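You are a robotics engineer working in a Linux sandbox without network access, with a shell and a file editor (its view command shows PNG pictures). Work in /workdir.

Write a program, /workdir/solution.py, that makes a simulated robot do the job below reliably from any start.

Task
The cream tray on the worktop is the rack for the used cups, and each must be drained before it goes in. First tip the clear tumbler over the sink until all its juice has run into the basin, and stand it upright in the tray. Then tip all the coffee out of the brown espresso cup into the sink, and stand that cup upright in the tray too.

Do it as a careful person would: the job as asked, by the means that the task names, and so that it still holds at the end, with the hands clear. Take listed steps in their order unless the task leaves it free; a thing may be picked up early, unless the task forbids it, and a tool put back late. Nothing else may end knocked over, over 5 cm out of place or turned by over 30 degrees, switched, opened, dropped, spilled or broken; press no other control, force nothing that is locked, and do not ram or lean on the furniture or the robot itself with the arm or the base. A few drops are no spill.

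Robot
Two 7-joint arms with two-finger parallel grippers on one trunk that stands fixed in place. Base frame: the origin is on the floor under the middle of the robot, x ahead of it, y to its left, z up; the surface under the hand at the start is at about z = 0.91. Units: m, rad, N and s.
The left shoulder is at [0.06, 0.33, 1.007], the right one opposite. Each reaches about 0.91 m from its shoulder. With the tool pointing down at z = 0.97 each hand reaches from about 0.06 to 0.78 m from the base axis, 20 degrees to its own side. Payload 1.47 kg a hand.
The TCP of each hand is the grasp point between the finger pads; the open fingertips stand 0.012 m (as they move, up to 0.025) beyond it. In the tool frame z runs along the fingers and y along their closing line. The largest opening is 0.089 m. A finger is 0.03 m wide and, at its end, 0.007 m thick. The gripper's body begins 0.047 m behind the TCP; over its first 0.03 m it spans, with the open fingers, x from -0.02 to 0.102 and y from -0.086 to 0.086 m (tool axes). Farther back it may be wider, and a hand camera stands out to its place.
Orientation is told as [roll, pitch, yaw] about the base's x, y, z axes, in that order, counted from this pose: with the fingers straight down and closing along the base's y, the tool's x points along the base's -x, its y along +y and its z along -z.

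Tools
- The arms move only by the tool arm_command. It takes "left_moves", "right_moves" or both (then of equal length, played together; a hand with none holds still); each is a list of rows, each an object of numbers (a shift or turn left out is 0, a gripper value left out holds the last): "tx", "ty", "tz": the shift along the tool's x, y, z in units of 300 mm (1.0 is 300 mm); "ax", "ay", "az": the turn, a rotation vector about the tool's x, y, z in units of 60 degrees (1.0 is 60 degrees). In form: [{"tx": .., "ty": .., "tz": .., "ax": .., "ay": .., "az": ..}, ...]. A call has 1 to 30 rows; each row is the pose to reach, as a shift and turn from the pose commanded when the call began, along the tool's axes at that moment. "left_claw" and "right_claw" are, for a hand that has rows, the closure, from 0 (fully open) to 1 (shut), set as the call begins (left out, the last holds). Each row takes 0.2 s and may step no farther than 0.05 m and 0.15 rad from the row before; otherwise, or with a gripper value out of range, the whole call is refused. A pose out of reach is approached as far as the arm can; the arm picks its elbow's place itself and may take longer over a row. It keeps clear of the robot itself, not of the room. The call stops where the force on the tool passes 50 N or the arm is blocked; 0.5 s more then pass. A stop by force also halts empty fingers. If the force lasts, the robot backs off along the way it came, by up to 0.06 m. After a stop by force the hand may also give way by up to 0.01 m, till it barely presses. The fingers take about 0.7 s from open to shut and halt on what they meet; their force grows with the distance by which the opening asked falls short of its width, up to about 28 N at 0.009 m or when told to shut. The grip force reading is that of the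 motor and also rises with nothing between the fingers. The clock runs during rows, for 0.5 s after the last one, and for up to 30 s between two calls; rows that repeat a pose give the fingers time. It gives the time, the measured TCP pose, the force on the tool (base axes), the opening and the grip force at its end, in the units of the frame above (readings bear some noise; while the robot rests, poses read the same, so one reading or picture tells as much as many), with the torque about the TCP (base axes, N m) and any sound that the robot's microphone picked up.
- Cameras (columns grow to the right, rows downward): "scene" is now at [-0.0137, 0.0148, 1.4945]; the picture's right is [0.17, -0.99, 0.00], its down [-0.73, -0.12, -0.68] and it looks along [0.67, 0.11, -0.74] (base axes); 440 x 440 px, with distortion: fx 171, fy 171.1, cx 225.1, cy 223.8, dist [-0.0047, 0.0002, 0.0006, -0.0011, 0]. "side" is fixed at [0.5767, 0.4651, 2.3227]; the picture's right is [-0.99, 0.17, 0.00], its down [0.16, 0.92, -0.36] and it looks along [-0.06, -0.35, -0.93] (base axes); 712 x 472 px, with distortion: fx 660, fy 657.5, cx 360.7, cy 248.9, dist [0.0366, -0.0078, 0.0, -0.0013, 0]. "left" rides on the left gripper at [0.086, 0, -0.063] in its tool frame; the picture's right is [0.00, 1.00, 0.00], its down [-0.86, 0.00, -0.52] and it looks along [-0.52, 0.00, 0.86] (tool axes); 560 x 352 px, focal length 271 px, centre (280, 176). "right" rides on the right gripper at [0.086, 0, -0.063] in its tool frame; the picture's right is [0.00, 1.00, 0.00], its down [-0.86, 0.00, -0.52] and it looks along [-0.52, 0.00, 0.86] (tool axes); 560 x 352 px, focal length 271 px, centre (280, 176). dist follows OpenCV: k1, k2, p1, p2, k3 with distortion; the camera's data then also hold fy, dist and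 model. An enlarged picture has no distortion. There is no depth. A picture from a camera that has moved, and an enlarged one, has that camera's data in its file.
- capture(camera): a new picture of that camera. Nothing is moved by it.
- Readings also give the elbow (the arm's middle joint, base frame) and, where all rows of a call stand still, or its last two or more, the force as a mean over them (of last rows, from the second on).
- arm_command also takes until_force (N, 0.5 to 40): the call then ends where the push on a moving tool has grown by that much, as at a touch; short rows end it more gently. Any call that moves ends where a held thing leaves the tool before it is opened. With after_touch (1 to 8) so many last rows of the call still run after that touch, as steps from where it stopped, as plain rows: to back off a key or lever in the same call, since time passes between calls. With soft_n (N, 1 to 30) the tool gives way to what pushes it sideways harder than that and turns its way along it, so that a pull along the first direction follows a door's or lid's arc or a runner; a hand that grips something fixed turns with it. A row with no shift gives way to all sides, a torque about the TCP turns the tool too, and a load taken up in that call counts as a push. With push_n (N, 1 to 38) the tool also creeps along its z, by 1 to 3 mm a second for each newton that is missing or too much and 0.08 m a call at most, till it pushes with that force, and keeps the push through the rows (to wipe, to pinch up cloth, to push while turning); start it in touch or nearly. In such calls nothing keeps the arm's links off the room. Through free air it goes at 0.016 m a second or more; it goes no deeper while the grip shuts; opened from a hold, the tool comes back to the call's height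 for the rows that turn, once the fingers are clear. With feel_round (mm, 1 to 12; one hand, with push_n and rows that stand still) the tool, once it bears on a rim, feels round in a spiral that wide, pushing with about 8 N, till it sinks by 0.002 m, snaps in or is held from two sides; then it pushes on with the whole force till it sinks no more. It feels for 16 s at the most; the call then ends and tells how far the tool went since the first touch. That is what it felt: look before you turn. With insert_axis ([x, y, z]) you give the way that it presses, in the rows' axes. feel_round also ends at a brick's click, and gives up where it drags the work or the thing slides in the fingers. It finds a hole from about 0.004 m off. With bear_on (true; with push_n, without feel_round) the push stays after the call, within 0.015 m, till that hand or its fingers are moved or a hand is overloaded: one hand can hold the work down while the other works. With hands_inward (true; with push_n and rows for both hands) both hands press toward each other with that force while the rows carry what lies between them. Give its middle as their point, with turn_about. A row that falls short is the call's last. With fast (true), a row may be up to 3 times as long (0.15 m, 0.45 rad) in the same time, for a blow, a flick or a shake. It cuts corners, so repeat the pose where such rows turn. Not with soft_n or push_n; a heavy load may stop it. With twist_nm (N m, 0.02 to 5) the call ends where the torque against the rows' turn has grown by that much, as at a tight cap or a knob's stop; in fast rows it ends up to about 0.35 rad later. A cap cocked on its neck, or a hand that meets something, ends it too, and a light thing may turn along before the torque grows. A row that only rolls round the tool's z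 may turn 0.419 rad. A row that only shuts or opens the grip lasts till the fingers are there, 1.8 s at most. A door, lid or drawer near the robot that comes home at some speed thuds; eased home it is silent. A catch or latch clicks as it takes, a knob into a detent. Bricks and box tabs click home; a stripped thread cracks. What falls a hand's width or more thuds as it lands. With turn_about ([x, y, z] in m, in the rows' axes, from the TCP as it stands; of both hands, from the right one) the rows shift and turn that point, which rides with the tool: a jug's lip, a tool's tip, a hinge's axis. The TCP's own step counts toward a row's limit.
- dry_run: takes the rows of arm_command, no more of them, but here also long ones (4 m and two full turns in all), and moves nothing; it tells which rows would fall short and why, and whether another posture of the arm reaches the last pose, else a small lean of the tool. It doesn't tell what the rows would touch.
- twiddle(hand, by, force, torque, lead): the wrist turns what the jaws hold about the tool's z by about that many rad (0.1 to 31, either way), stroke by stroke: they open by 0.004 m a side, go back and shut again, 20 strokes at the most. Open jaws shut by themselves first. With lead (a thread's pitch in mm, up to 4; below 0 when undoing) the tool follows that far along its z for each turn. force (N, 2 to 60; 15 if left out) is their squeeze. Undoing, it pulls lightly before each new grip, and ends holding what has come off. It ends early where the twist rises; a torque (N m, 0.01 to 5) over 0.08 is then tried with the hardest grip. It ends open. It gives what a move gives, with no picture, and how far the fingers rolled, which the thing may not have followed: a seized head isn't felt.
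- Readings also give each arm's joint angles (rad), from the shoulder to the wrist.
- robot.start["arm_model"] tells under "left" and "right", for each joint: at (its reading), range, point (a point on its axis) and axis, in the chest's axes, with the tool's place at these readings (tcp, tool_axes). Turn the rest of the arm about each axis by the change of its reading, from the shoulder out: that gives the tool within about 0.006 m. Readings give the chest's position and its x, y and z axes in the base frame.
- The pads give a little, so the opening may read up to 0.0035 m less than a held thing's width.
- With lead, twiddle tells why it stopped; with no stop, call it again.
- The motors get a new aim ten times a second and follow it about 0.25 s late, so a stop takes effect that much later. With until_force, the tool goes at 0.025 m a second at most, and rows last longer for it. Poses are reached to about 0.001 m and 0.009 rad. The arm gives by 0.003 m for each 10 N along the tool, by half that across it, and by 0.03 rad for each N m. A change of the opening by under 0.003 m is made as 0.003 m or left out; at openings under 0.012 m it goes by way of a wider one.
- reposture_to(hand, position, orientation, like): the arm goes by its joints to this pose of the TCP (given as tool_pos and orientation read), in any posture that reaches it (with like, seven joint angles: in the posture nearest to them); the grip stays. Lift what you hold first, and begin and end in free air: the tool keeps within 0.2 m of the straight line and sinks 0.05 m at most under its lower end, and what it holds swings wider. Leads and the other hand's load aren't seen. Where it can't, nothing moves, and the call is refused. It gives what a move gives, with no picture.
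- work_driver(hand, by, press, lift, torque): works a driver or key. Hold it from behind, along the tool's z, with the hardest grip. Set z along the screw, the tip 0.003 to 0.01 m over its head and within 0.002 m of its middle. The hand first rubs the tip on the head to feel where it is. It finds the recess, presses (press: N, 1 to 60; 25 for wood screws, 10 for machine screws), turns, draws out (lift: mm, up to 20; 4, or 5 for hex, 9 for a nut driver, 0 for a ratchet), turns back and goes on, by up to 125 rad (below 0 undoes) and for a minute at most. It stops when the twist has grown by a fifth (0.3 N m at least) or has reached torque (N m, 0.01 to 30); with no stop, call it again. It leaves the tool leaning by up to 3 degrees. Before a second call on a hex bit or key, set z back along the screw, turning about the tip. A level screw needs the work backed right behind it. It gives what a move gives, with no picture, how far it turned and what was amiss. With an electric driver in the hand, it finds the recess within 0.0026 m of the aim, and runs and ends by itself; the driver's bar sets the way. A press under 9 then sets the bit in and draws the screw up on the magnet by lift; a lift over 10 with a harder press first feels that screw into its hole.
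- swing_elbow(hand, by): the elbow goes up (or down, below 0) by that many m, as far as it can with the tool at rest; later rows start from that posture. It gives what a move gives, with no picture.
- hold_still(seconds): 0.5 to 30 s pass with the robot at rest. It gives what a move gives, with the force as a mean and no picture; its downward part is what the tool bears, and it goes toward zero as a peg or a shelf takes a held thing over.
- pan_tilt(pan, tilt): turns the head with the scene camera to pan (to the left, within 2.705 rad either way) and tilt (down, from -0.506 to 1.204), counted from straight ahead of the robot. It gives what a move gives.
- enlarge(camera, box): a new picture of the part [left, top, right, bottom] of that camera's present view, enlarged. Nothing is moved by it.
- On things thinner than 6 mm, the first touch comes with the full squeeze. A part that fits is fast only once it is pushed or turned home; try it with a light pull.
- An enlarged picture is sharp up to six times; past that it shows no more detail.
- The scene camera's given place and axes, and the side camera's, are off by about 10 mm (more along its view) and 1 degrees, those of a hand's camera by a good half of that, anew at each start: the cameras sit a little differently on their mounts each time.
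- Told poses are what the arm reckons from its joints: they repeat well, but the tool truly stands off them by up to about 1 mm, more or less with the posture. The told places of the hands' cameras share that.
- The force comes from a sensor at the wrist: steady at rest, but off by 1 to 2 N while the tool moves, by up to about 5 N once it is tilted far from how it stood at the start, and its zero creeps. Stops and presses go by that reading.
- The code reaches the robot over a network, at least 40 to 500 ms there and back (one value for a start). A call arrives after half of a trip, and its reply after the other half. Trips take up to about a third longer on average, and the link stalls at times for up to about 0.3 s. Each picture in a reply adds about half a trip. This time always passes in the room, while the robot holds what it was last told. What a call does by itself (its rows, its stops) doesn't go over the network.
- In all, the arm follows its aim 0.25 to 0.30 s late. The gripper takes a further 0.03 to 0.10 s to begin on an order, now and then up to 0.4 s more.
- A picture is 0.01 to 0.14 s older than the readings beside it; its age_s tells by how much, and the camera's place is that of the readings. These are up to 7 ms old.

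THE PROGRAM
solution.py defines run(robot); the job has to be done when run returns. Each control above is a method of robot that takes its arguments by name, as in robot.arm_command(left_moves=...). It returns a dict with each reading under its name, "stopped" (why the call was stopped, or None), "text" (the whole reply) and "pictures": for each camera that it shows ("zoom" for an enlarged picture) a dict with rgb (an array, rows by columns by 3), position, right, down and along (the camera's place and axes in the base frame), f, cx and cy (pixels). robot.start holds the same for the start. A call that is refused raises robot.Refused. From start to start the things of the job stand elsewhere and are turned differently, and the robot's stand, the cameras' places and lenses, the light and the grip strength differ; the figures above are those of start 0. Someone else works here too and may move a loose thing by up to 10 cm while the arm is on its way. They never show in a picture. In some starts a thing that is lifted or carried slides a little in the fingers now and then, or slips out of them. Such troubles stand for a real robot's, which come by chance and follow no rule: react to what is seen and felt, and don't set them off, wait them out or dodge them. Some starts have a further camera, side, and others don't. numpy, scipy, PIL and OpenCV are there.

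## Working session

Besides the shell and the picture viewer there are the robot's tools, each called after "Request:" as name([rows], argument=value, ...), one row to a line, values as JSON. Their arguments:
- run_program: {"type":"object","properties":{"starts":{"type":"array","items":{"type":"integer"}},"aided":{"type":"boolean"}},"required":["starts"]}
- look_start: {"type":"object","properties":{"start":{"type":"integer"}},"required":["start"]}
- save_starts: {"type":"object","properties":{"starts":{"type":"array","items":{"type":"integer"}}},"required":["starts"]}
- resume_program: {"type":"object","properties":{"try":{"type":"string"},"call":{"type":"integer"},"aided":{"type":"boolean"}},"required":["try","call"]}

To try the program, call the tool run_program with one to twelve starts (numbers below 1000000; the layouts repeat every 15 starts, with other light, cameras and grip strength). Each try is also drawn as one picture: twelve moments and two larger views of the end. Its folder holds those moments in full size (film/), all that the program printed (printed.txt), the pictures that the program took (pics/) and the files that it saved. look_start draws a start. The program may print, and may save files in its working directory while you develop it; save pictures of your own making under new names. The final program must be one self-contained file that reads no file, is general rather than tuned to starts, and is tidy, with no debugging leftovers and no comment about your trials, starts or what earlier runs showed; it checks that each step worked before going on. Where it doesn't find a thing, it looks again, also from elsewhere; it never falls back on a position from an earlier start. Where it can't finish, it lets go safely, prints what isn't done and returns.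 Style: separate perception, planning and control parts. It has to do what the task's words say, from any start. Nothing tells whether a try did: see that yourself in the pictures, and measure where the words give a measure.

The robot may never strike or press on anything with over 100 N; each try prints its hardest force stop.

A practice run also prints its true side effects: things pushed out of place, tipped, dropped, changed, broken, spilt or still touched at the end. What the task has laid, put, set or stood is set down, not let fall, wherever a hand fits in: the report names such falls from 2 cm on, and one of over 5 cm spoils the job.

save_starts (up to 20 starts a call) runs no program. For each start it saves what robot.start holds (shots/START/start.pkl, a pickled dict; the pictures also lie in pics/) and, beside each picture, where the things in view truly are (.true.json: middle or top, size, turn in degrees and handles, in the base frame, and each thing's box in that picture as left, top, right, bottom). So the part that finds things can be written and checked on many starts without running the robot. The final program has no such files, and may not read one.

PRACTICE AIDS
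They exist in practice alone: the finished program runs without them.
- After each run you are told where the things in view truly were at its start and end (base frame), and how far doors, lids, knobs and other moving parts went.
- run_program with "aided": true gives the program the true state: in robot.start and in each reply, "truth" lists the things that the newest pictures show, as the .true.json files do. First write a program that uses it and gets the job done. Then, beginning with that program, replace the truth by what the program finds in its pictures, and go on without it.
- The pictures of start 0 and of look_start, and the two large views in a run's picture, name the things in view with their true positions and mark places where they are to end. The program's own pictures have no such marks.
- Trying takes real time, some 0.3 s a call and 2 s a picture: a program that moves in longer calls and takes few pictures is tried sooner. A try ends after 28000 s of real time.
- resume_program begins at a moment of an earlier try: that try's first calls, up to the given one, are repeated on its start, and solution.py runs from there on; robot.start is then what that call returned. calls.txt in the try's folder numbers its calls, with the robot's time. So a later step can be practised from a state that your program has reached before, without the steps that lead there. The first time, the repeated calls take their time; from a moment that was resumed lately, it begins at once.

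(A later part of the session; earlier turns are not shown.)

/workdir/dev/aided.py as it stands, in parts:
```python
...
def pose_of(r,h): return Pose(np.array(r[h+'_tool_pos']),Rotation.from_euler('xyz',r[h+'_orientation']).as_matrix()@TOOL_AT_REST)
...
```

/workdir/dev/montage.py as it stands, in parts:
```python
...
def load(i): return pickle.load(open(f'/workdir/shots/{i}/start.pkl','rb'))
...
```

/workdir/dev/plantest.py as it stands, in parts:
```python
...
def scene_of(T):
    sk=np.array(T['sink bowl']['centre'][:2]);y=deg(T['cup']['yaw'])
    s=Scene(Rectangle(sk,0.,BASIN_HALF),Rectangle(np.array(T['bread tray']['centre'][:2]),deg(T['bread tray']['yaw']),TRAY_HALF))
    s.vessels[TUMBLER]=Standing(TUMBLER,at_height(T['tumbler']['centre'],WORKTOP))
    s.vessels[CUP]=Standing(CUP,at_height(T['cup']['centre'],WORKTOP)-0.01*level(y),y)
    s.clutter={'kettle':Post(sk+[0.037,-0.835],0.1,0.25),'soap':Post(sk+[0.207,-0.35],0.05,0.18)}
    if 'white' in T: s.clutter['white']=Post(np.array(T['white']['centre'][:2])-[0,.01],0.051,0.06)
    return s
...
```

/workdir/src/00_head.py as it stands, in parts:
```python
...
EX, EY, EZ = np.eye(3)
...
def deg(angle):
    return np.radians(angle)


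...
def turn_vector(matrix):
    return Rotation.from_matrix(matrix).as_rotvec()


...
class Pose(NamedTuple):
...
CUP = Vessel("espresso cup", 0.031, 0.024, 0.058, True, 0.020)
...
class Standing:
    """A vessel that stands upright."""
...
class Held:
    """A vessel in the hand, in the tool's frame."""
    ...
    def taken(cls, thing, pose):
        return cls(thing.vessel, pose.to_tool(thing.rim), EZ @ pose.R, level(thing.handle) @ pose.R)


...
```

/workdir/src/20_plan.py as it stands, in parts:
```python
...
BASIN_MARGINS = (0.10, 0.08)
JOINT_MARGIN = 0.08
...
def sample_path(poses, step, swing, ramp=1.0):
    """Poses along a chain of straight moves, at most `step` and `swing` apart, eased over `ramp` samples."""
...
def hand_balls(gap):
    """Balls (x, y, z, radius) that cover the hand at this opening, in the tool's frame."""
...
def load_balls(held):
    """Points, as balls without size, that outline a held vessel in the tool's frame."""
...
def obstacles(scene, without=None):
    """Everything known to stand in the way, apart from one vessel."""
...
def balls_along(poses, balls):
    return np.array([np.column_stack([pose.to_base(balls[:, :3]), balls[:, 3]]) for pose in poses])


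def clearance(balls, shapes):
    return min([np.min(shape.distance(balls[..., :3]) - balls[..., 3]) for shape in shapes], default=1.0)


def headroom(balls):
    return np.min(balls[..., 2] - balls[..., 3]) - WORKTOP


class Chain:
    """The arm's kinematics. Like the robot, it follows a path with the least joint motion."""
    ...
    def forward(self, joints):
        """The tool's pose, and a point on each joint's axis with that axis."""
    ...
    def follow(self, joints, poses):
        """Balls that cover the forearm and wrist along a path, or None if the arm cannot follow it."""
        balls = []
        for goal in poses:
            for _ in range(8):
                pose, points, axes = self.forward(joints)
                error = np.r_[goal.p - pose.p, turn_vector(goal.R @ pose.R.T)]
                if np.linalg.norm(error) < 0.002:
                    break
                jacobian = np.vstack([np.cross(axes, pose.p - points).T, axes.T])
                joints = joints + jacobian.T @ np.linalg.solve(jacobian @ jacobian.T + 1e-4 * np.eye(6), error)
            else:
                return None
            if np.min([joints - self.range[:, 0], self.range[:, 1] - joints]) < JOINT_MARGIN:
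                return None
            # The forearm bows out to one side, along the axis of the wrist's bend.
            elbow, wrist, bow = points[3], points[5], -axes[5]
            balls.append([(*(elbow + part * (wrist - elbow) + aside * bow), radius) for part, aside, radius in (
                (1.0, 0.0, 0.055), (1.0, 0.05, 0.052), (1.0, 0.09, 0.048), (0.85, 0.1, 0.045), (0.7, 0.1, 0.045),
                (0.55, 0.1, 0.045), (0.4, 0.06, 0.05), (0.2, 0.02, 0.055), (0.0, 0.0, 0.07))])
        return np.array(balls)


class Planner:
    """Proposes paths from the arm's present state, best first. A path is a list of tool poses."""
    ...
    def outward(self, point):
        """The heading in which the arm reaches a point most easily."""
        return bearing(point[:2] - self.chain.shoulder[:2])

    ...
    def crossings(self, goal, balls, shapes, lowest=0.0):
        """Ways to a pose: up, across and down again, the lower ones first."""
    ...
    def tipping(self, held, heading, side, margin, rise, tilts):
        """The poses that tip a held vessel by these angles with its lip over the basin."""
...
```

Request:
run_program(starts=[0,1,2], aided=true)

```text
start 0: the program ran to its end; ended at 116 s after 72 calls; force stops 0; side effects: none; picture: runs/007_start0/film.png
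truly, at the start (base frame, m): tumbler middle [0.383, -0.214, 0.956], turned -18.0 degrees; sink bowl middle [0.583, 0.3, 0.752], turned -90.0 degrees; bread tray middle [0.692, -0.204, 0.93], turned 0.0 degrees; espresso cup middle [0.398, -0.002, 0.939], turned 170.0 degrees; espresso cup middle [0.339, -0.411, 0.939], turned 90.0 degrees; kettle lid middle [0.621, -0.535, 1.125], turned to -0.0 degrees (shut 0.0, open 82.0)
truly, at the end (base frame, m): tumbler middle [0.752, -0.203, 0.96], turned -17.0 degrees; sink bowl middle [0.583, 0.3, 0.752], turned -90.0 degrees; bread tray middle [0.692, -0.204, 0.93], turned 0.0 degrees; espresso cup middle [0.608, -0.199, 0.943], turned 154.0 degrees; kettle lid middle [0.621, -0.535, 1.125], turned to -0.0 degrees (shut 0.0, open 82.0); soap dispenser pump middle [0.79, -0.04, 1.068], slid to -0.0 (shut 0.0, open 0.013); espresso cup middle [0.339, -0.411, 0.939], turned 90.0 degrees; soap dispenser middle [0.79, -0.05, 0.978], turned -90.0 degrees; kettle middle [0.62, -0.563, 1.024], turned -90.0 degrees; kettle base middle [0.62, -0.532, 0.921], turned -90.0 degrees
truly, parts that move: kettle lid turns from 0 (shut) to 82 (open) degrees: -0 at the start, -0 to -0 on the way, -0 at the end; soap dispenser pump slides from 0 (shut) to 13 (open) mm: -0 at the start, -0 to -0 on the way, -0 at the end; top drawer slides from 0 (shut) to 475 (open) mm: 0 at the start, 0 to 0 on the way, 0 at the end; kettle switch turns from 0 (shut) to 14 (open) degrees: 0 at the start, 0 to 0 on the way, 0 at the end; second drawer slides from 0 (shut) to 475 (open) mm: 0 at the start, 0 to 0 on the way, 0 at the end; tap spout turns from 0 (shut) to 60 (open) degrees: 0 at the start, 0 to 0 on the way, 0 at the end; tap lever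 turns from 0 (shut) to 40 (open) degrees: -0 at the start, -0 to -0 on the way, -0 at the end
2 -0.0003] tilt 0
hover t 52.6 [0.7476, -0.2039, 1.0367] e0.0011 F [0.1, -0.2, -3.4] g 0.0772 27.2  
  INHAND shift [ 0.0001 -0.0004 -0.0006] tilt 0
near t 54.6 [0.7462, -0.2047, 1.0007] e0.0008 F [0.2, -0.3, -3.2] g 0.0772 27.6  
touch t 58.3 [0.7467, -0.2043, 0.9797] e0.0086 F [0.4, -0.4, -2.0] g 0.0772 27.5 stopped in row 14 (right hand): the force on the tool changed by as much as was asked; the commanded pose now lies on the row's line, as far along as the tool got 
expected [ 0.74684796 -0.20439353  0.98108909]
open t 60.4 [0.7467, -0.204, 0.9796] e0.0003 F [0.2, -0.3, -0.8] g 0.0884 0.1  
off t 62.3 [0.7188, -0.2089, 1.0496] e0.0010 F [0.6, -0.4, -0.5] g 0.0884 0.0  
 t 65.9 [0.4195, -0.1499, 1.1996] e0.0006 F [0.3, -0.1, 0.0] g 0.0884 0.1  
pre t 69.0 [0.3751, -0.0082, 1.0156] e0.0017 F [0.2, -0.3, -0.5] g 0.0884 0.0  
at t 71.2 [0.4039, -0.0044, 0.9491] e0.0011 F [0.4, -0.4, -0.5] g 0.0884 0.0  
shut t 73.5 [0.4039, -0.0046, 0.9492] e0.0002 F [-0.1, -0.2, -0.5] g 0.0629 27.8  
lift t 75.5 [0.4046, -0.0042, 0.9894] e0.0008 F [0.3, -0.4, -1.8] g 0.0629 27.6  
  INHAND shift [ 0.0003 -0.0004 -0.0002] tilt 0
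carry t 78.6 [0.5481, 0.147, 0.9837] e0.0006 F [0.4, -0.2, -1.8] g 0.0629 27.9  
  INHAND shift [0.001  0.0001 0.0005] tilt 0
tip t 82.2 [0.5748, 0.1628, 0.9841] e0.0005 F [0.4, -0.7, -1.8] g 0.0629 28.1  
tip t 87.5 [0.5481, 0.1785, 1.0738] e0.0006 F [0.0, -1.0, -1.9] g 0.0629 27.5  
hold t 90.0 [0.5483, 0.1785, 1.0738] e0.0002 F [0.1, -1.0, -1.9] g 0.0629 28.2  
untip t 95.7 [0.5476, 0.1472, 0.9842] e0.0003 F [0.3, -0.7, -1.9] g 0.0629 27.5  
  INHAND shift [ 0.0005 -0.0001  0.    ] tilt 0
look t 100.5 [0.5447, -0.233, 1.139] e0.0011 F [0.4, -0.3, -1.1] g 0.0629 27.6  
  INHAND shift [0.0001 0.0001 0.0002] tilt 0
hover t 103.5 [0.6136, -0.204, 1.0087] e0.0011 F [0.2, -0.4, -1.2] g 0.0629 28.1  
  INHAND shift [-0.0009  0.0003  0.0003] tilt 0
near t 105.6 [0.6123, -0.2036, 0.9738] e0.0005 F [0.1, -0.5, -1.0] g 0.0629 27.3  
touch t 108.9 [0.6129, -0.2034, 0.9535] e0.0095 F [0.0, -0.5, 0.2] g 0.0629 28.1 stopped in row 13 (right hand): the force on the tool changed by as much as was asked; the commanded pose now lies on the row's line, as far along as the tool got 
expected [ 0.61273536 -0.20332536  0.95399113]
open t 111.2 [0.6129, -0.2034, 0.9535] e0.0000 F [0.0, -0.5, -0.1] g 0.0889 0.1  
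off t 113.2 [0.5844, -0.1991, 1.023] e0.0007 F [0.0, -0.4, -0.2] g 0.0889 0.1  
 t 116.0 [0.4997, -0.2204, 1.2101] e0.0005 F [0.1, -0.4, -0.1] g 0.0889 0.0

start 1: the program crashed; ended at 86 s after 49 calls; force stops 0; side effects: cup brown is still touched; picture: runs/007_start1/film.png
truly, at the start (base frame, m): tumbler middle [0.48, -0.219, 0.956], turned 174.0 degrees; sink bowl middle [0.684, 0.35, 0.752], turned -90.0 degrees; bread tray middle [0.654, -0.208, 0.93], turned 86.0 degrees; espresso cup middle [0.457, 0.022, 0.939], turned -76.0 degrees; espresso cup middle [0.47, -0.438, 0.939], turned 90.0 degrees
truly, at the end (base frame, m): tumbler middle [0.658, -0.149, 0.96], turned 173.0 degrees; sink bowl middle [0.684, 0.35, 0.752], turned -90.0 degrees; bread tray middle [0.654, -0.208, 0.93], turned 86.0 degrees; espresso cup middle [0.457, 0.022, 0.979], turned -75.0 degrees; soap dispenser middle [0.89, 0.0, 0.978], turned -90.0 degrees; soap dispenser pump middle [0.89, 0.01, 1.068], slid to -0.0 (shut 0.0, open 0.013)
truly, parts that move: kettle lid turns from 0 (shut) to 82 (open) degrees: -0 at the start, -0 to -0 on the way, -0 at the end; kettle switch turns from 0 (shut) to 14 (open) degrees: 0 at the start, 0 to 0 on the way, 0 at the end; top drawer slides from 0 (shut) to 475 (open) mm: 0 at the start, 0 to 0 on the way, 0 at the end; second drawer slides from 0 (shut) to 475 (open) mm: 0 at the start, 0 to 0 on the way, 0 at the end; tap lever turns from 0 (shut) to 40 (open) degrees: -0 at the start, -0 to -0 on the way, -0 at the end; soap dispenser pump slides from 0 (shut) to 13 (open) mm: -0 at the start, -0 to -0 on the way, -0 at the end; tap spout turns from 0 (shut) to 60 (open) degrees: 0 at the start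, 0 to 0 on the way, 0 at the end
0.0007 F [-0.6, 0.1, -3.5] g 0.0775 26.1  
  INHAND shift [ 0.0008 -0.0003  0.    ] tilt 0
carry t 29.9 [0.6508, 0.1856, 1.01] e0.0018 F [-0.5, 0.0, -3.2] g 0.0775 26.2  
  INHAND shift [0.0006 0.0002 0.0003] tilt 0
tip t 33.8 [0.6862, 0.204, 1.011] e0.0003 F [-0.6, 0.2, -3.3] g 0.0772 25.3  
tip t 39.4 [0.6517, 0.2276, 1.1011] e0.0008 F [-0.4, 0.1, -3.2] g 0.0772 25.9  
hold t 42.5 [0.6519, 0.2276, 1.1016] e0.0005 F [-0.3, 0.0, -3.1] g 0.0772 25.1  
untip t 48.4 [0.6506, 0.186, 1.0117] e0.0010 F [-0.2, -0.3, -3.4] g 0.0772 25.3  
  INHAND shift [ 0.0028  0.0017 -0.0004] tilt 3
look t 53.8 [0.5048, -0.2376, 1.1399] e0.0023 F [-0.6, -0.1, -2.9] g 0.0772 24.6  
  INHAND shift [-0.001   0.0007 -0.0002] tilt 0
hover t 57.7 [0.6535, -0.1511, 1.0361] e0.0018 F [-0.5, -0.1, -3.0] g 0.0772 25.1  
  INHAND shift [-0.0005 -0.001  -0.0002] tilt 0
near t 60.3 [0.6513, -0.1502, 1.0015] e0.0010 F [-0.3, 0.0, -3.0] g 0.0772 25.0  
touch t 64.0 [0.6516, -0.1506, 0.9812] e0.0093 F [-0.6, -0.2, -2.3] g 0.0772 25.3 stopped in row 14 (right hand): the force on the tool changed by as much as was asked; the commanded pose now lies on the row's line, as far along as the tool got 
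expected [ 0.6521868  -0.15025695  0.98191343]
open t 66.4 [0.6517, -0.1502, 0.9813] e0.0004 F [-0.5, -0.2, -0.3] g 0.0884 0.1  
off t 68.5 [0.6243, -0.1589, 1.0506] e0.0005 F [-0.6, -0.1, -0.6] g 0.0884 0.1  
 t 72.0 [0.4206, -0.151, 1.2004] e0.0012 F [-0.4, -0.2, -0.3] g 0.0884 0.1  
pre t 77.0 [0.4496, -0.0003, 1.0163] e0.0013 F [-0.2, 0.0, -0.5] g 0.0884 0.1  
at t 79.6 [0.4539, 0.0276, 0.9487] e0.0007 F [0.4, 0.5, 0.0] g 0.0884 0.1  
shut t 82.4 [0.4537, 0.0276, 0.9486] e0.0002 F [0.2, 0.3, -0.4] g 0.0619 26.8  
lift t 85.1 [0.4542, 0.0279, 0.9885] e0.0006 F [0.0, 0.2, -1.4] g 0.0619 26.5  
  INHAND shift [-0.0007 -0.0003  0.0001] tilt 0
Traceback (most recent call last):
  File "solution.py", line 604, in run
    try: J(robot).run()
         ~~~~~~~~~~~~^^
  File "solution.py", line 591, in run
    path,ps=s.pick(s.plan().pours(held,tilts),lambda ps:ps[2::3]);s.go(path,'carry',step=0.03);s.snap('over_'+v.name);s.reheld(held)
            ~~~~~~^^^^^^^^^^^^^^^^^^^^^^^^^^^^^^^^^^^^^^^^^^^^^^^
  File "solution.py", line 559, in pick
    raise RuntimeError('no plan')
RuntimeError: no plan

start 2: the program ran to its end; ended at 119 s after 72 calls; force stops 0; side effects: none; picture: runs/007_start2/film.png
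truly, at the start (base frame, m): tumbler middle [0.403, -0.235, 0.956], turned 114.0 degrees; sink bowl middle [0.633, 0.3, 0.752], turned -90.0 degrees; bread tray middle [0.625, -0.103, 0.932], turned -108.0 degrees; espresso cup middle [0.378, -0.063, 0.939], turned -131.0 degrees; espresso cup middle [0.357, -0.411, 0.939], turned 90.0 degrees; kettle lid middle [0.671, -0.535, 1.125], turned to -0.0 degrees (shut 0.0, open 82.0); kettle middle [0.67, -0.563, 1.024], turned -90.0 degrees; kettle switch middle [0.574, -0.587, 0.948], turned to 0.0 degrees (shut 0.0, open 14.0)
truly, at the end (base frame, m): tumbler middle [0.643, -0.045, 0.962], turned 124.0 degrees; sink bowl middle [0.633, 0.3, 0.752], turned -90.0 degrees; bread tray middle [0.625, -0.103, 0.932], turned -108.0 degrees; espresso cup middle [0.617, -0.171, 0.944], turned -155.0 degrees; espresso cup middle [0.357, -0.411, 0.939], turned 90.0 degrees; kettle lid middle [0.671, -0.535, 1.125], turned to -0.0 degrees (shut 0.0, open 82.0); soap dispenser pump middle [0.84, -0.04, 1.068], slid to -0.0 (shut 0.0, open 0.013); kettle middle [0.67, -0.563, 1.024], turned -90.0 degrees
truly, parts that move: kettle lid turns from 0 (shut) to 82 (open) degrees: -0 at the start, -0 to -0 on the way, -0 at the end; kettle switch turns from 0 (shut) to 14 (open) degrees: 0 at the start, 0 to 0 on the way, 0 at the end; soap dispenser pump slides from 0 (shut) to 13 (open) mm: -0 at the start, -0 to -0 on the way, -0 at the end; top drawer slides from 0 (shut) to 475 (open) mm: 0 at the start, 0 to 0 on the way, 0 at the end; second drawer slides from 0 (shut) to 475 (open) mm: 0 at the start, 0 to 0 on the way, 0 at the end; tap spout turns from 0 (shut) to 60 (open) degrees: 0 at the start, 0 to 0 on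 the way, 0 at the end; tap lever turns from 0 (shut) to 40 (open) degrees: -0 at the start, -0 to -0 on the way, -0 at the end
-0.     -0.0003] tilt 1
hover t 53.5 [0.64, -0.0471, 1.0368] e0.0007 F [0.4, -0.7, -2.5] g 0.0775 26.4  
  INHAND shift [-0.0008  0.0005 -0.0005] tilt 0
near t 55.8 [0.6393, -0.0473, 1.0009] e0.0006 F [0.3, -0.4, -2.5] g 0.0775 26.5  
touch t 59.0 [0.6395, -0.0476, 0.9826] e0.0113 F [0.1, -0.4, -1.3] g 0.0775 26.2 stopped in row 12 (right hand): the force on the tool changed by as much as was asked; the commanded pose now lies on the row's line, as far along as the tool got 
expected [ 0.63963298 -0.04752453  0.98131737]
open t 61.1 [0.6396, -0.0477, 0.9826] e0.0001 F [0.4, -0.5, 0.4] g 0.0888 0.0  
off t 63.1 [0.6136, -0.0608, 1.0519] e0.0007 F [0.1, -0.3, 0.4] g 0.0888 0.1  
 t 66.3 [0.4196, -0.15, 1.2009] e0.0010 F [0.3, -0.4, 0.2] g 0.0888 0.1  
pre t 69.4 [0.36, -0.0762, 1.0172] e0.0006 F [0.1, -0.6, 0.5] g 0.0888 0.1  
at t 71.8 [0.3806, -0.0583, 0.9477] e0.0010 F [0.2, -0.5, 0.3] g 0.0888 0.0  
shut t 74.2 [0.3808, -0.0581, 0.9481] e0.0005 F [0.1, -1.0, 3.0] g 0.0627 26.5  
lift t 76.3 [0.3805, -0.058, 0.9875] e0.0007 F [0.3, -0.6, -0.7] g 0.0627 26.5  
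  INHAND shift [0.0003 0.0009 0.0006] tilt 0
carry t 80.4 [0.5169, 0.218, 0.9819] e0.0014 F [0.0, -0.3, -0.9] g 0.0627 27.0  
  INHAND shift [-0.0007  0.0012  0.0002] tilt 0
tip t 84.0 [0.5283, 0.2472, 0.9836] e0.0014 F [0.1, -0.4, -0.6] g 0.0627 26.8  
tip t 89.3 [0.547, 0.2233, 1.0732] e0.0006 F [0.2, -0.5, -0.5] g 0.0627 26.5  
hold t 91.9 [0.5467, 0.2236, 1.0732] e0.0004 F [0.2, -0.5, -0.4] g 0.0627 26.4  
untip t 97.7 [0.5157, 0.2178, 0.9836] e0.0007 F [-0.1, -0.1, -0.3] g 0.0627 25.9  
  INHAND shift [-0.0005  0.0014 -0.0005] tilt 0
look t 102.5 [0.4877, -0.1596, 1.1399] e0.0020 F [0.3, -0.4, -0.8] g 0.0627 26.2  
  INHAND shift [ 0.0003 -0.0001  0.0007] tilt 0
hover t 106.0 [0.6208, -0.1687, 1.0083] e0.0006 F [0.3, -0.3, -0.5] g 0.0627 27.0  
  INHAND shift [-0.0008 -0.0003 -0.0004] tilt 0
near t 108.3 [0.6201, -0.1681, 0.9719] e0.0011 F [0.4, -0.4, -0.6] g 0.0627 26.0  
touch t 111.4 [0.6208, -0.1681, 0.9534] e0.0105 F [0.3, -0.3, -0.1] g 0.0627 27.0 stopped in row 12 (right hand): the force on the tool changed by as much as was asked; the commanded pose now lies on the row's line, as far along as the tool got 
expected [ 0.62034761 -0.16848363  0.95289652]
open t 113.8 [0.6208, -0.1682, 0.9534] e0.0001 F [0.3, -0.6, 0.1] g 0.0884 0.1  
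off t 116.0 [0.5936, -0.1766, 1.0226] e0.0006 F [0.3, -0.5, -0.4] g 0.0884 0.0  
 t 119.0 [0.4988, -0.2207, 1.2097] e0.0014 F [0.6, -0.1, 0.0] g 0.0884 0.2
```

View /workdir/runs/007_start0/film.png

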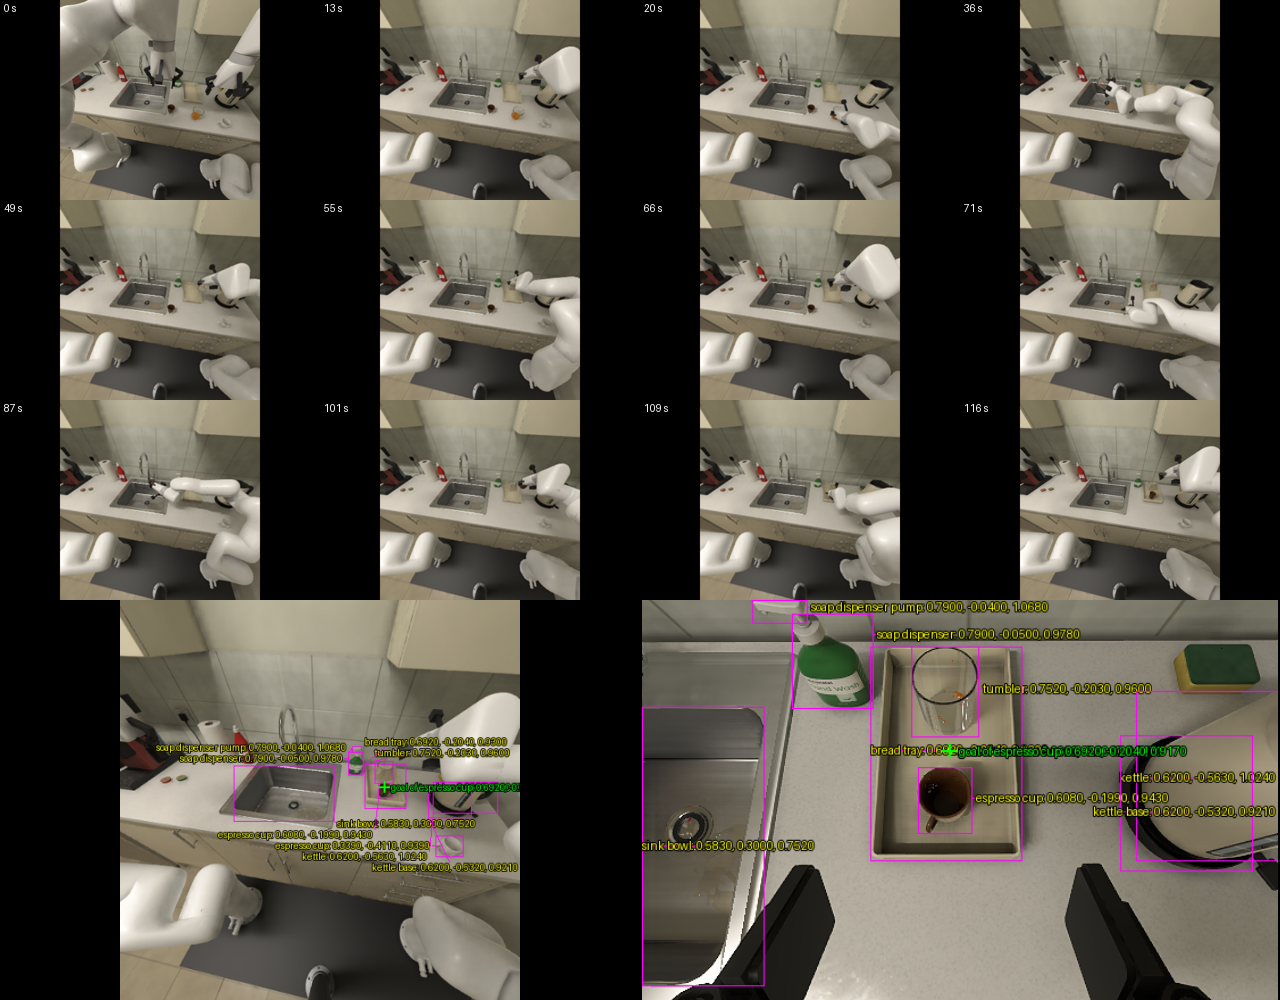

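```bash
cd /workdir && grep -n DRY -A3 runs/007_start*/printed.txt | cut -c1-400; cat dev/plantest.py; python - <<'E'
import pickle
L=pickle.load(open('runs/007_start1/log.pkl','rb'))
print(L[-1]['read'])
E
```

```text
import sys;sys.path.insert(0,'/workdir/dev')
from vis import load,truth
import time
exec(open('/workdir/src/00_head.py').read()+open('/workdir/src/20_plan.py').read())
def scene_of(T):
    sk=np.array(T['sink bowl']['centre'][:2]);y=deg(T['cup']['yaw'])
    s=Scene(Rectangle(sk,0.,BASIN_HALF),Rectangle(np.array(T['bread tray']['centre'][:2]),deg(T['bread tray']['yaw']),TRAY_HALF))
    s.vessels[TUMBLER]=Standing(TUMBLER,at_height(T['tumbler']['centre'],WORKTOP))
    s.vessels[CUP]=Standing(CUP,at_height(T['cup']['centre'],WORKTOP)-0.01*level(y),y)
    s.clutter={'kettle':Post(sk+[0.037,-0.835],0.1,0.25),'soap':Post(sk+[0.207,-0.35],0.05,0.18)}
    if 'white' in T: s.clutter['white']=Post(np.array(T['white']['centre'][:2])-[0,.01],0.051,0.06)
    return s
def advance(ch,q,pose,path):
    for g in sample_path([pose]+path,0.03,0.15):
        for _ in range(5):
            P,pts,ax=ch.forward(q);e=np.r_[g.p-P.p,turn_vector(g.R@P.R.T)]
            J=np.vstack([np.cross(ax,P.p-pts).T,ax.T]);q=q+J.T@np.linalg.solve(J@J.T+1e-4*np.eye(6),e)
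    return q,path[-1]
def hp(P): return 'h%4.0f p%3.0f'%(np.degrees(bearing(P.R[:,2])),np.degrees(np.arccos(-P.R[2,2])))
def sim(i,sc,verbose=True):
    s=load(i);ch=Chain(s['arm_model']['right'],Pose(np.array(s['chest position']),np.array(s['chest axes']).T))
    q=ch.zero;pose=ch.forward(q)[0]
    mid=Pose(np.array([.38,-.22,1.24]),pose.R@turn(EZ*np.pi/2))
    q,pose=advance(ch,q,pose,[mid,Pose(np.array([.38,-.22,1.24]),leaning(0,deg(35)))])
    out=f'{i}'
    for v in (TUMBLER,CUP):
        t0=time.time()
        r=next(Planner(ch,sc,pose,q).grasps(sc.vessels[v]),None)
        if r is None: return out+' NOGRASP '+v.name
        path,g=r;q,pose=advance(ch,q,pose,path+[g]);out+=f' | {hp(g)} d{(sc.vessels[v].rim[2]-g.p[2])*1e3:.0f} j4 {q[3]:.2f}'
        held=Held.taken(sc.vessels[v],g);q,pose=advance(ch,q,pose,[g.moved(.03*EZ)])
        r=next(Planner(ch,sc,pose,q).pours(held,np.linspace(0,FULL_TILT,15)),None)
        if r is None: return out+' NOPOUR '+v.name
        path,ps=r;out+=f' pour z{path[-2].p[2]:.2f}/{len(path)} {hp(ps[-1])} z{ps[-1].p[2]:.2f} s{np.sign(ps[-1].R[2,1]):.0f}';q,pose=advance(ch,q,pose,path+ps+ps[::-1])
        r=next(Planner(ch,sc,pose,q).placings(held),None)
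        if r is None: return out+' NOPLACE '+v.name
        path,p=r;q,pose=advance(ch,q,pose,path+[p,backed_off(p)])
        sc.vessels[v]=Standing(v,p.to_base(held.foot),bearing(p.R@held.handle))
        out+=f' put z{path[-2].p[2]:.2f}/{len(path)} {hp(p)} {np.round(sc.tray.to_local(sc.vessels[v].foot[:2])*1e3).astype(int)} {time.time()-t0:.1f}s'
    return out
if __name__=='__main__':
    for i in range(15): print(sim(i,scene_of(truth(i))))
{'stopped': None, 'text': "time: 85.1\nleft_tool_pos: [0.27, 0.5197, 1.2701]\nleft_orientation: [0.0, 0.0, 0.0]\nleft_wrist_force: [-0.5, -0.3, -0.2]\nleft_wrist_torque: [0.05, -0.07, 0.01]\nleft_finger_gap: 0.0889\nleft_grip_force: 0.0\nleft_joint angles: [1.3, -0.97, -0.529, 1.4, -0.764, 2.496, -2.813]\nleft_elbow: [0.0279, 0.5449, 1.21]\nright_tool_pos: [0.4542, 0.0279, 0.9885]\nright_orientation: [0.0, 0.786, -1.7]\nright_wrist_force: [0.0, 0.2, -1.4]\nright_wrist_torque: [-0.01, -0.02, -0.02]\nright_finger_gap: 0.0619\nright_grip_force: 26.5\nright_joint angles: [2.11, -0.684, -1.431, 2.34, -0.225, 0.361, -0.733]\nright_elbow: [0.197, -0.4571, 1.2391]\nright joints allow a turn about the tool's z of: [4.538, -2.967]\nchest position: [-0.0001, 0.0001, 1.007]\nchest axes: [[1.0, 0.0, 0.0], [0.0, 1.0, 0.0], [0.0, 0.0, 1.0]]\nhead pan, tilt: [0.124, 0.724]", 'time': 85.1, 'left_tool_pos': [0.27, 0.5197, 1.2701], 'left_orientation': [0.0, 0.0, 0.0], 'left_wrist_force': [-0.5, -0.3, -0.2], 'left_wrist_torque': [0.05, -0.07, 0.01], 'left_finger_gap': 0.0889, 'left_grip_force': 0.0, 'left_joint angles': [1.3, -0.97, -0.529, 1.4, -0.764, 2.496, -2.813], 'left_elbow': [0.0279, 0.5449, 1.21], 'right_tool_pos': [0.4542, 0.0279, 0.9885], 'right_orientation': [0.0, 0.786, -1.7], 'right_wrist_force': [0.0, 0.2, -1.4], 'right_wrist_torque': [-0.01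, -0.02, -0.02], 'right_finger_gap': 0.0619, 'right_grip_force': 26.5, 'right_joint angles': [2.11, -0.684, -1.431, 2.34, -0.225, 0.361, -0.733], 'right_elbow': [0.197, -0.4571, 1.2391], "right joints allow a turn about the tool's z of": [4.538, -2.967], 'chest position': [-0.0001, 0.0001, 1.007], 'chest axes': [[1.0, 0.0, 0.0], [0.0, 1.0, 0.0], [0.0, 0.0, 1.0]], 'head pan, tilt': [0.124, 0.724]}
```

```bash
cd /workdir && cat > dev/replan.py <<'E'
import sys;sys.path.insert(0,'/workdir/dev')
from plantest import *
import pickle
exec(open('/workdir/dev/aided.py').read())
L=pickle.load(open('runs/007_start1/log.pkl','rb'))
T={}
for e in L: T.update(e['truth'])
sc=scene_of(T);r=L[-1]['read'];s=load(1)
ch=Chain(s['arm_model']['right'],Pose(np.array(s['chest position']),np.array(s['chest axes']).T))
pose=pose_of(r,'right');q=np.array(r['right_joint angles'])
print(ch.range,q)
th=Standing(CUP,sc.vessels[CUP].foot+0.04*EZ,sc.vessels[CUP].handle);held=Held.taken(th,pose)
P=Planner(ch,sc,pose,q)
tilts=deg(np.r_[np.arange(0,42,6),np.arange(42,112.1,3.5)])
shapes=obstacles(sc,without=CUP);balls=np.vstack([hand_balls(0.062),load_balls(held)])
for rise,margin,aside,side in product([0.09,0.15],BASIN_MARGINS,deg([0,-15,15]),(1,-1)):
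    poses=P.tipping(held,P.outward(sc.basin.centre)+aside,side,margin,rise,tilts);sw=balls_along(poses,balls)
    cr=list(zip(range(3),P.crossings(poses[0],balls,shapes,poses[0].p[2])))
    res=[]
    for _,path in cr:
        b=ch.follow(q,sample_path([pose]+path+poses[1:],0.04,0.2));b0=ch.follow(q,sample_path([pose]+path,0.04,0.2))
        res.append((None if b0 is None else round(min(clearance(b0,shapes),headroom(b0)),3),None if b is None else (round(clearance(b,shapes),3),round(headroom(b),3))))
    print(rise,margin,round(aside,2),side,'%.3f %.3f'%(clearance(sw,shapes),headroom(sw)),res)
E
python dev/replan.py
```

```text
[[-3.05433  3.05433]
 [-2.02458  2.05949]
 [-3.05433  3.05433]
 [-0.05236  3.15905]
 [-3.05433  3.05433]
 [-1.65806  3.10669]
 [-3.05433  3.05433]] [ 2.11  -0.684 -1.431  2.34  -0.225  0.361 -0.733]
0.09 0.1 0.0 1 0.088 0.027 [(None, None), (None, None), (None, None)]
0.09 0.1 0.0 -1 0.090 0.027 [(None, None), (None, None), (None, None)]
0.09 0.1 -0.26 1 0.089 0.027 [(None, None), (None, None), (None, None)]
0.09 0.1 -0.26 -1 0.084 0.027 [(None, None), (None, None), (None, None)]
0.09 0.1 0.26 1 0.081 0.027 [(None, None), (None, None), (None, None)]
0.09 0.1 0.26 -1 0.089 0.027 [(None, None), (None, None), (None, None)]
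0.09 0.08 0.0 1 0.114 0.027 [(None, None), (None, None), (None, None)]
0.09 0.08 0.0 -1 0.118 0.027 [(None, None), (None, None), (None, None)]
0.09 0.08 -0.26 1 0.116 0.027 [(None, None), (None, None), (None, None)]
0.09 0.08 -0.26 -1 0.109 0.027 [(None, None), (None, None), (None, None)]
0.09 0.08 0.26 1 0.107 0.027 [(None, None), (None, None), (None, None)]
0.09 0.08 0.26 -1 0.116 0.027 [(None, None), (None, None), (None, None)]
0.15 0.1 0.0 1 0.075 0.027 [(None, None), (None, None), (None, None)]
0.15 0.1 0.0 -1 0.086 0.027 [(None, None), (None, None), (None, None)]
0.15 0.1 -0.26 1 0.089 0.027 [(None, None), (None, None), (None, None)]
0.15 0.1 -0.26 -1 0.068 0.027 [(None, None), (None, None), (None, None)]
0.15 0.1 0.26 1 0.063 0.027 [(None, None), (None, None), (None, None)]
0.15 0.1 0.26 -1 0.089 0.027 [(None, None), (None, None), (None, None)]
0.15 0.08 0.0 1 0.101 0.027 [(None, None), (None, None), (None, None)]
0.15 0.08 0.0 -1 0.110 0.027 [(None, None), (None, None), (None, None)]
0.15 0.08 -0.26 1 0.115 0.027 [(None, None), (None, None), (None, None)]
0.15 0.08 -0.26 -1 0.095 0.027 [(None, None), (None, None), (None, None)]
0.15 0.08 0.26 1 0.091 0.027 [(None, None), (None, None), (None, None)]
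0.15 0.08 0.26 -1 0.116 0.027 [(None, None), (None, None), (None, None)]
```

```bash
cd /workdir && cat >> dev/replan.py <<'E'
print('----')
poses=P.tipping(held,P.outward(sc.basin.centre),1,0.1,0.09,tilts)
path=next(P.crossings(poses[0],balls,shapes,poses[0].p[2]))
print([ (np.round(p.p,3),hp(p)) for p in [pose]+path])
qq=q
for g in sample_path([pose]+path+poses[1:],0.04,0.2):
    for _ in range(8):
        Pp,pts,ax=ch.forward(qq);e=np.r_[g.p-Pp.p,turn_vector(g.R@Pp.R.T)]
        J=np.vstack([np.cross(ax,Pp.p-pts).T,ax.T]);qq=qq+J.T@np.linalg.solve(J@J.T+1e-4*np.eye(6),e)
    print(np.round(g.p,3),hp(g),np.round(qq,2),'%.4f'%np.linalg.norm(e))
for e in L: print(e['tag'],e['read']['right_joint angles'],e['read']['right_elbow'])
E
python dev/replan.py | sed -n '/----/,$p'
```

```text
----
[(array([0.454, 0.028, 0.988]), 'h  83 p 45'), (array([0.454, 0.028, 0.988]), 'h  83 p 45'), (array([0.648, 0.195, 0.984]), 'h  47 p 45'), (array([0.648, 0.195, 0.984]), 'h  47 p 45')]
[0.484 0.053 0.988] h  77 p 45 [ 2.29 -0.6  -1.58  2.25 -0.18  0.29 -0.67] 0.0000
[0.513 0.079 0.987] h  72 p 45 [ 2.52 -0.53 -1.77  2.14 -0.15  0.23 -0.59] 0.0000
[0.542 0.104 0.986] h  67 p 45 [ 2.78 -0.5  -2.02  2.02 -0.14  0.2  -0.49] 0.0000
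[0.572 0.129 0.985] h  61 p 45 [ 3.05 -0.51 -2.27  1.88 -0.17  0.19 -0.35] 0.0000
[0.601 0.155 0.985] h  56 p 45 [ 3.3  -0.56 -2.51  1.72 -0.22  0.21 -0.19] 0.0000
[0.63  0.18  0.984] h  51 p 45 [ 3.49 -0.64 -2.7   1.53 -0.27  0.26 -0.04] 0.0000
[0.65  0.194 0.984] h  48 p 43 [ 3.58 -0.72 -2.76  1.36 -0.31  0.36 -0.02] 0.0000
[0.655 0.194 0.984] h  47 p 39 [ 3.56 -0.77 -2.72  1.25 -0.35  0.5  -0.2 ] 0.0000
[0.661 0.195 0.984] h  47 p 37 [ 3.56 -0.82 -2.68  1.15 -0.39  0.61 -0.39] 0.0000
[0.666 0.197 0.984] h  47 p 36 [ 3.56 -0.87 -2.64  1.05 -0.42  0.68 -0.58] 0.0000
[0.671 0.201 0.984] h  47 p 36 [ 3.56 -0.91 -2.61  0.99 -0.46  0.72 -0.77] 0.0000
[0.675 0.206 0.984] h  47 p 36 [ 3.56 -0.94 -2.58  0.95 -0.5   0.72 -0.95] 0.0000
[0.677 0.211 0.984] h  47 p 38 [ 3.55 -0.95 -2.56  0.96 -0.54  0.68 -1.12] 0.0000
[0.678 0.217 0.99 ] h  47 p 41 [ 3.53 -0.95 -2.53  1.   -0.59  0.61 -1.27] 0.0000
[0.676 0.221 0.999] h  47 p 46 [ 3.5  -0.92 -2.52  1.08 -0.65  0.5  -1.39] 0.0000
[0.673 0.225 1.011] h  47 p 51 [ 3.47 -0.89 -2.52  1.17 -0.73  0.35 -1.46] 0.0000
[0.669 0.227 1.024] h  47 p 58 [ 3.47 -0.85 -2.59  1.25 -0.84  0.16 -1.46] 0.0000
[0.663 0.228 1.04 ] h  47 p 66 [ 3.58 -0.8  -2.83  1.28 -0.98 -0.07 -1.32] 0.0000
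[0.657 0.228 1.056] h  47 p 75 [ 4.   -0.81 -3.55  1.3  -0.83 -0.44 -1.16] 0.0000
[0.65  0.227 1.074] h  47 p 84 [ 4.23 -0.92 -3.91  1.38 -0.47 -0.67 -1.32] 0.0000
left [1.215, -0.394, -0.586, 1.531, -0.23, 1.937, -2.562] [0.0621, -0.4079, 1.2941]
s0 [1.215, -0.394, -0.586, 1.531, -0.23, 1.937, -2.562] [0.0621, -0.4079, 1.2941]
front [0.588, -0.799, -0.031, 2.135, -0.346, 1.278, 0.567] [-0.083, -0.427, 1.2491]
back [0.534, -0.588, -0.145, 2.208, -0.497, 0.813, 0.6] [-0.0389, -0.397, 1.28]
pre_tumbler [0.559, -0.792, -0.349, 2.789, -0.607, 0.367, 0.431] [-0.078, -0.4369, 1.2482]
at_tumbler [0.393, -0.48, -0.29, 2.82, -0.716, 0.007, 0.531] [-0.018, -0.3791, 1.2901]
shut_tumbler [0.394, -0.482, -0.295, 2.822, -0.714, 0.005, 0.529] [-0.018, -0.3791, 1.2901]
lift_tumbler [0.522, -0.604, -0.358, 2.766, -0.632, 0.192, 0.454] [-0.04, -0.4089, 1.2761]
over_tumbler [0.85, 0.639, -0.178, 1.382, 0.438, 0.365, -0.419] [0.21, -0.1739, 1.211]
tipped_tumbler [0.581, 0.744, 0.213, 1.454, -0.147, -0.487, -2.297] [0.2508, -0.191, 1.1881]
tipped_tumbler [0.581, 0.744, 0.213, 1.454, -0.147, -0.487, -2.297] [0.2508, -0.191, 1.1881]
drained_tumbler [0.84, 0.635, -0.164, 1.384, 0.45, 0.365, -0.443] [0.2102, -0.1751, 1.2118]
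look_tumbler [0.682, -0.663, -0.401, 2.428, -0.525, 0.583, 0.387] [-0.0381, -0.436, 1.2678]
hover_tumbler [0.939, 0.072, -0.641, 2.143, 0.155, 0.155, -0.115] [0.123, -0.2982, 1.2961]
down_tumbler [0.749, 0.161, -0.401, 2.192, 0.494, 0.016, -0.407] [0.1431, -0.281, 1.2879]
put_tumbler [0.946, -0.072, -0.658, 2.232, -0.161, 0.182, 0.117] [0.0982, -0.3318, 1.302]
front2 [0.777, -0.639, -0.079, 2.171, -0.508, 1.119, 0.819] [-0.0321, -0.4261, 1.274]
pre_espresso cup [1.937, -0.723, -1.285, 2.358, -0.215, 0.464, -0.742] [0.1719, -0.482, 1.2371]
at_espresso cup [2.194, -0.682, -1.557, 2.386, -0.211, 0.257, -0.792] [0.2099, -0.449, 1.235]
shut_espresso cup [2.194, -0.682, -1.557, 2.386, -0.211, 0.255, -0.792] [0.2099, -0.449, 1.235]
lift_espresso cup [2.11, -0.684, -1.431, 2.34, -0.225, 0.361, -0.733] [0.197, -0.4571, 1.2391]
```

```bash
cd /workdir && python - <<'E'
s=open('src/20_plan.py').read()
old=s[s.index("        balls = []\n        for goal in poses:"):s.index("            # The forearm bows")]
new='''        low, high = self.range[:, 0] + JOINT_MARGIN, self.range[:, 1] - JOINT_MARGIN
        balls = []
        for goal in poses:
            free = np.ones(7, bool)
            for _ in range(10):
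                pose, points, axes = self.forward(joints)
                error = np.r_[goal.p - pose.p, turn_vector(goal.R @ pose.R.T)]
                if np.linalg.norm(error) < 0.002:
                    break
                jacobian = np.vstack([np.cross(axes, pose.p - points).T, axes.T]) * free
                wanted = joints + jacobian.T @ np.linalg.solve(jacobian @ jacobian.T + 1e-4 * np.eye(6), error)
                joints = np.clip(wanted, np.minimum(low, joints), np.maximum(high, joints))
                free &= joints == wanted
            else:
                return None
'''
s=s.replace(old,new)
open('src/20_plan.py','w').write(s)
E
python dev/replan.py | sed -n '1,16p'; python dev/plantest.py; tail -5 runs/007_start1/calls.txt | cut -c1-200
```

```text
[[-3.05433  3.05433]
 [-2.02458  2.05949]
 [-3.05433  3.05433]
 [-0.05236  3.15905]
 [-3.05433  3.05433]
 [-1.65806  3.10669]
 [-3.05433  3.05433]] [ 2.11  -0.684 -1.431  2.34  -0.225  0.361 -0.733]
0.09 0.1 0.0 1 0.088 0.027 [(None, None), (None, None), (None, None)]
0.09 0.1 0.0 -1 0.090 0.027 [(None, None), (None, None), (None, None)]
0.09 0.1 -0.26 1 0.089 0.027 [(None, None), (None, None), (None, None)]
0.09 0.1 -0.26 -1 0.084 0.027 [(None, None), (None, None), (None, None)]
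0.09 0.1 0.26 1 0.081 0.027 [(None, None), (None, None), (None, None)]
0.09 0.1 0.26 -1 0.089 0.027 [(None, None), (None, None), (None, None)]
0.09 0.08 0.0 1 0.114 0.027 [(np.float64(0.093), None), (np.float64(0.102), None), (np.float64(0.099), None)]
0.09 0.08 0.0 -1 0.118 0.027 [(None, None), (None, None), (None, None)]
0.09 0.08 -0.26 1 0.116 0.027 [(None, None), (None, None), (None, None)]
0 | h  20 p 45 d26 j4 3.12 pour z1.07/3 h  50 p 84 z1.10 s1 put z1.07/4 h  10 p 45 [60  0] 0.5s | h   8 p 45 d20 j4 2.51 pour z0.98/3 h  50 p 84 z1.07 s1 put z1.04/3 h  -7 p 45 [-75   0] 0.6s
1 | h  15 p 45 d26 j4 2.85 pour z1.04/3 h  47 p 84 z1.10 s1 put z1.07/3 h  17 p 45 [60  0] 0.5s | h  82 p 45 d20 j4 2.35 pour z0.98/4 h  47 p 84 z1.07 s-1 put z1.04/4 h   6 p 45 [-60  20] 0.6s
2 | h  16 p 45 d26 j4 3.03 pour z1.07/3 h  48 p 84 z1.10 s-1 put z1.07/3 h  26 p 45 [-60   0] 0.5s | h  40 p 45 d20 j4 2.83 pour z1.01/3 h  48 p 84 z1.07 s1 put z1.04/4 h  16 p 45 [60 20] 0.6s
3 | h  22 p 45 d26 j4 3.12 pour z1.07/3 h  50 p 84 z1.10 s1 put z1.07/3 h  23 p 45 [60  0] 0.5s | h  49 p 45 d20 j4 2.71 pour z0.98/3 h  50 p 84 z1.07 s1 put z1.04/3 h  40 p 45 [-75   0] 0.5s
4 | h  36 p 45 d26 j4 3.01 pour z1.07/3 h  50 p 84 z1.10 s1 put z1.07/3 h  14 p 45 [60  0] 0.5s | h -28 p 45 d20 j4 2.01 pour z0.98/3 h  50 p 84 z1.07 s1 put z1.04/4 h  -8 p 45 [-60  20] 0.6s
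5 | h -14 p 45 d22 j4 2.66 pour z1.05/3 h  48 p 84 z1.11 s1 put z1.07/3 h   5 p 45 [60  0] 0.5s | h  33 p 45 d20 j4 2.47 pour z0.98/3 h  48 p 84 z1.07 s1 put z1.04/3 h -12 p 45 [-75   0] 0.5s
6 | h  -1 p 45 d26 j4 3.05 pour z1.07/3 h  48 p 84 z1.10 s1 put z1.07/3 h   8 p 45 [60  0] 0.5s | h  88 p 45 d20 j4 2.30 pour z0.98/3 h  48 p 84 z1.07 s1 put z1.04/3 h  -7 p 45 [-75   0] 0.5s
7 | h  17 p 45 d26 j4 2.93 pour z1.04/3 h  48 p 84 z1.10 s1 put z1.07/3 h  27 p 45 [-60   0] 0.5s | h  77 p 45 d20 j4 2.83 pour z1.01/4 h  48 p 84 z1.07 s1 put z1.04/4 h   7 p 45 [60  0] 0.6s
8 | h  19 p 45 d26 j4 3.03 pour z1.07/3 h  45 p 84 z1.10 s1 put z1.07/3 h   9 p 45 [60  0] 0.5s | h  68 p 45 d20 j4 2.53 pour z0.98/3 h  45 p 84 z1.07 s1 put z1.04/3 h   0 p 45 [-75   0] 0.5s
9 | h  23 p 45 d26 j4 2.70 pour z1.07/3 h  50 p 84 z1.10 s1 put z1.07/3 h  21 p 45 [60  0] 0.5s | h  33 p 45 d20 j4 2.50 pour z0.98/3 h  50 p 84 z1.07 s1 put z1.04/4 h   1 p 45 [-60  20] 0.6s
10 | h  39 p 45 d26 j4 3.01 pour z1.01/3 h  45 p 84 z1.10 s1 put z1.07/3 h   1 p 45 [-60   0] 0.5s | h  19 p 45 d20 j4 2.73 pour z0.98/3 h  45 p 84 z1.07 s1 NOPLACE espresso cup
11 | h  20 p 45 d26 j4 3.05 pour z1.07/3 h  50 p 84 z1.10 s1 put z1.07/3 h  12 p 45 [60  0] 0.5s | h  30 p 45 d20 j4 2.82 pour z0.98/3 h  50 p 84 z1.07 s1 put z1.04/3 h  21 p 45 [-75   0] 0.6s
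12 | h  38 p 45 d26 j4 3.01 pour z1.01/4 h  50 p 84 z1.10 s1 put z1.07/3 h   6 p 45 [-60   0] 0.5s | h -25 p 45 d20 j4 1.71 pour z0.98/3 h  50 p 84 z1.07 s1 NOPLACE espresso cup
13 | h  26 p 45 d26 j4 2.94 pour z1.10/3 h  32 p 84 z1.10 s-1 NOPLACE tumbler
14 | h  21 p 45 d26 j4 2.71 pour z1.01/3 h  48 p 84 z1.10 s1 put z1.07/3 h   2 p 45 [-60   0] 0.5s | h  38 p 45 d20 j4 2.70 pour z0.98/3 h  48 p 84 z1.07 s1 put z1.04/3 h   5 p 45 [75  0] 0.6s
45 80.0 s capture
46 82.4 s arm_command
47 82.8 s capture
48 85.1 s arm_command
49 85.5 s capture
```

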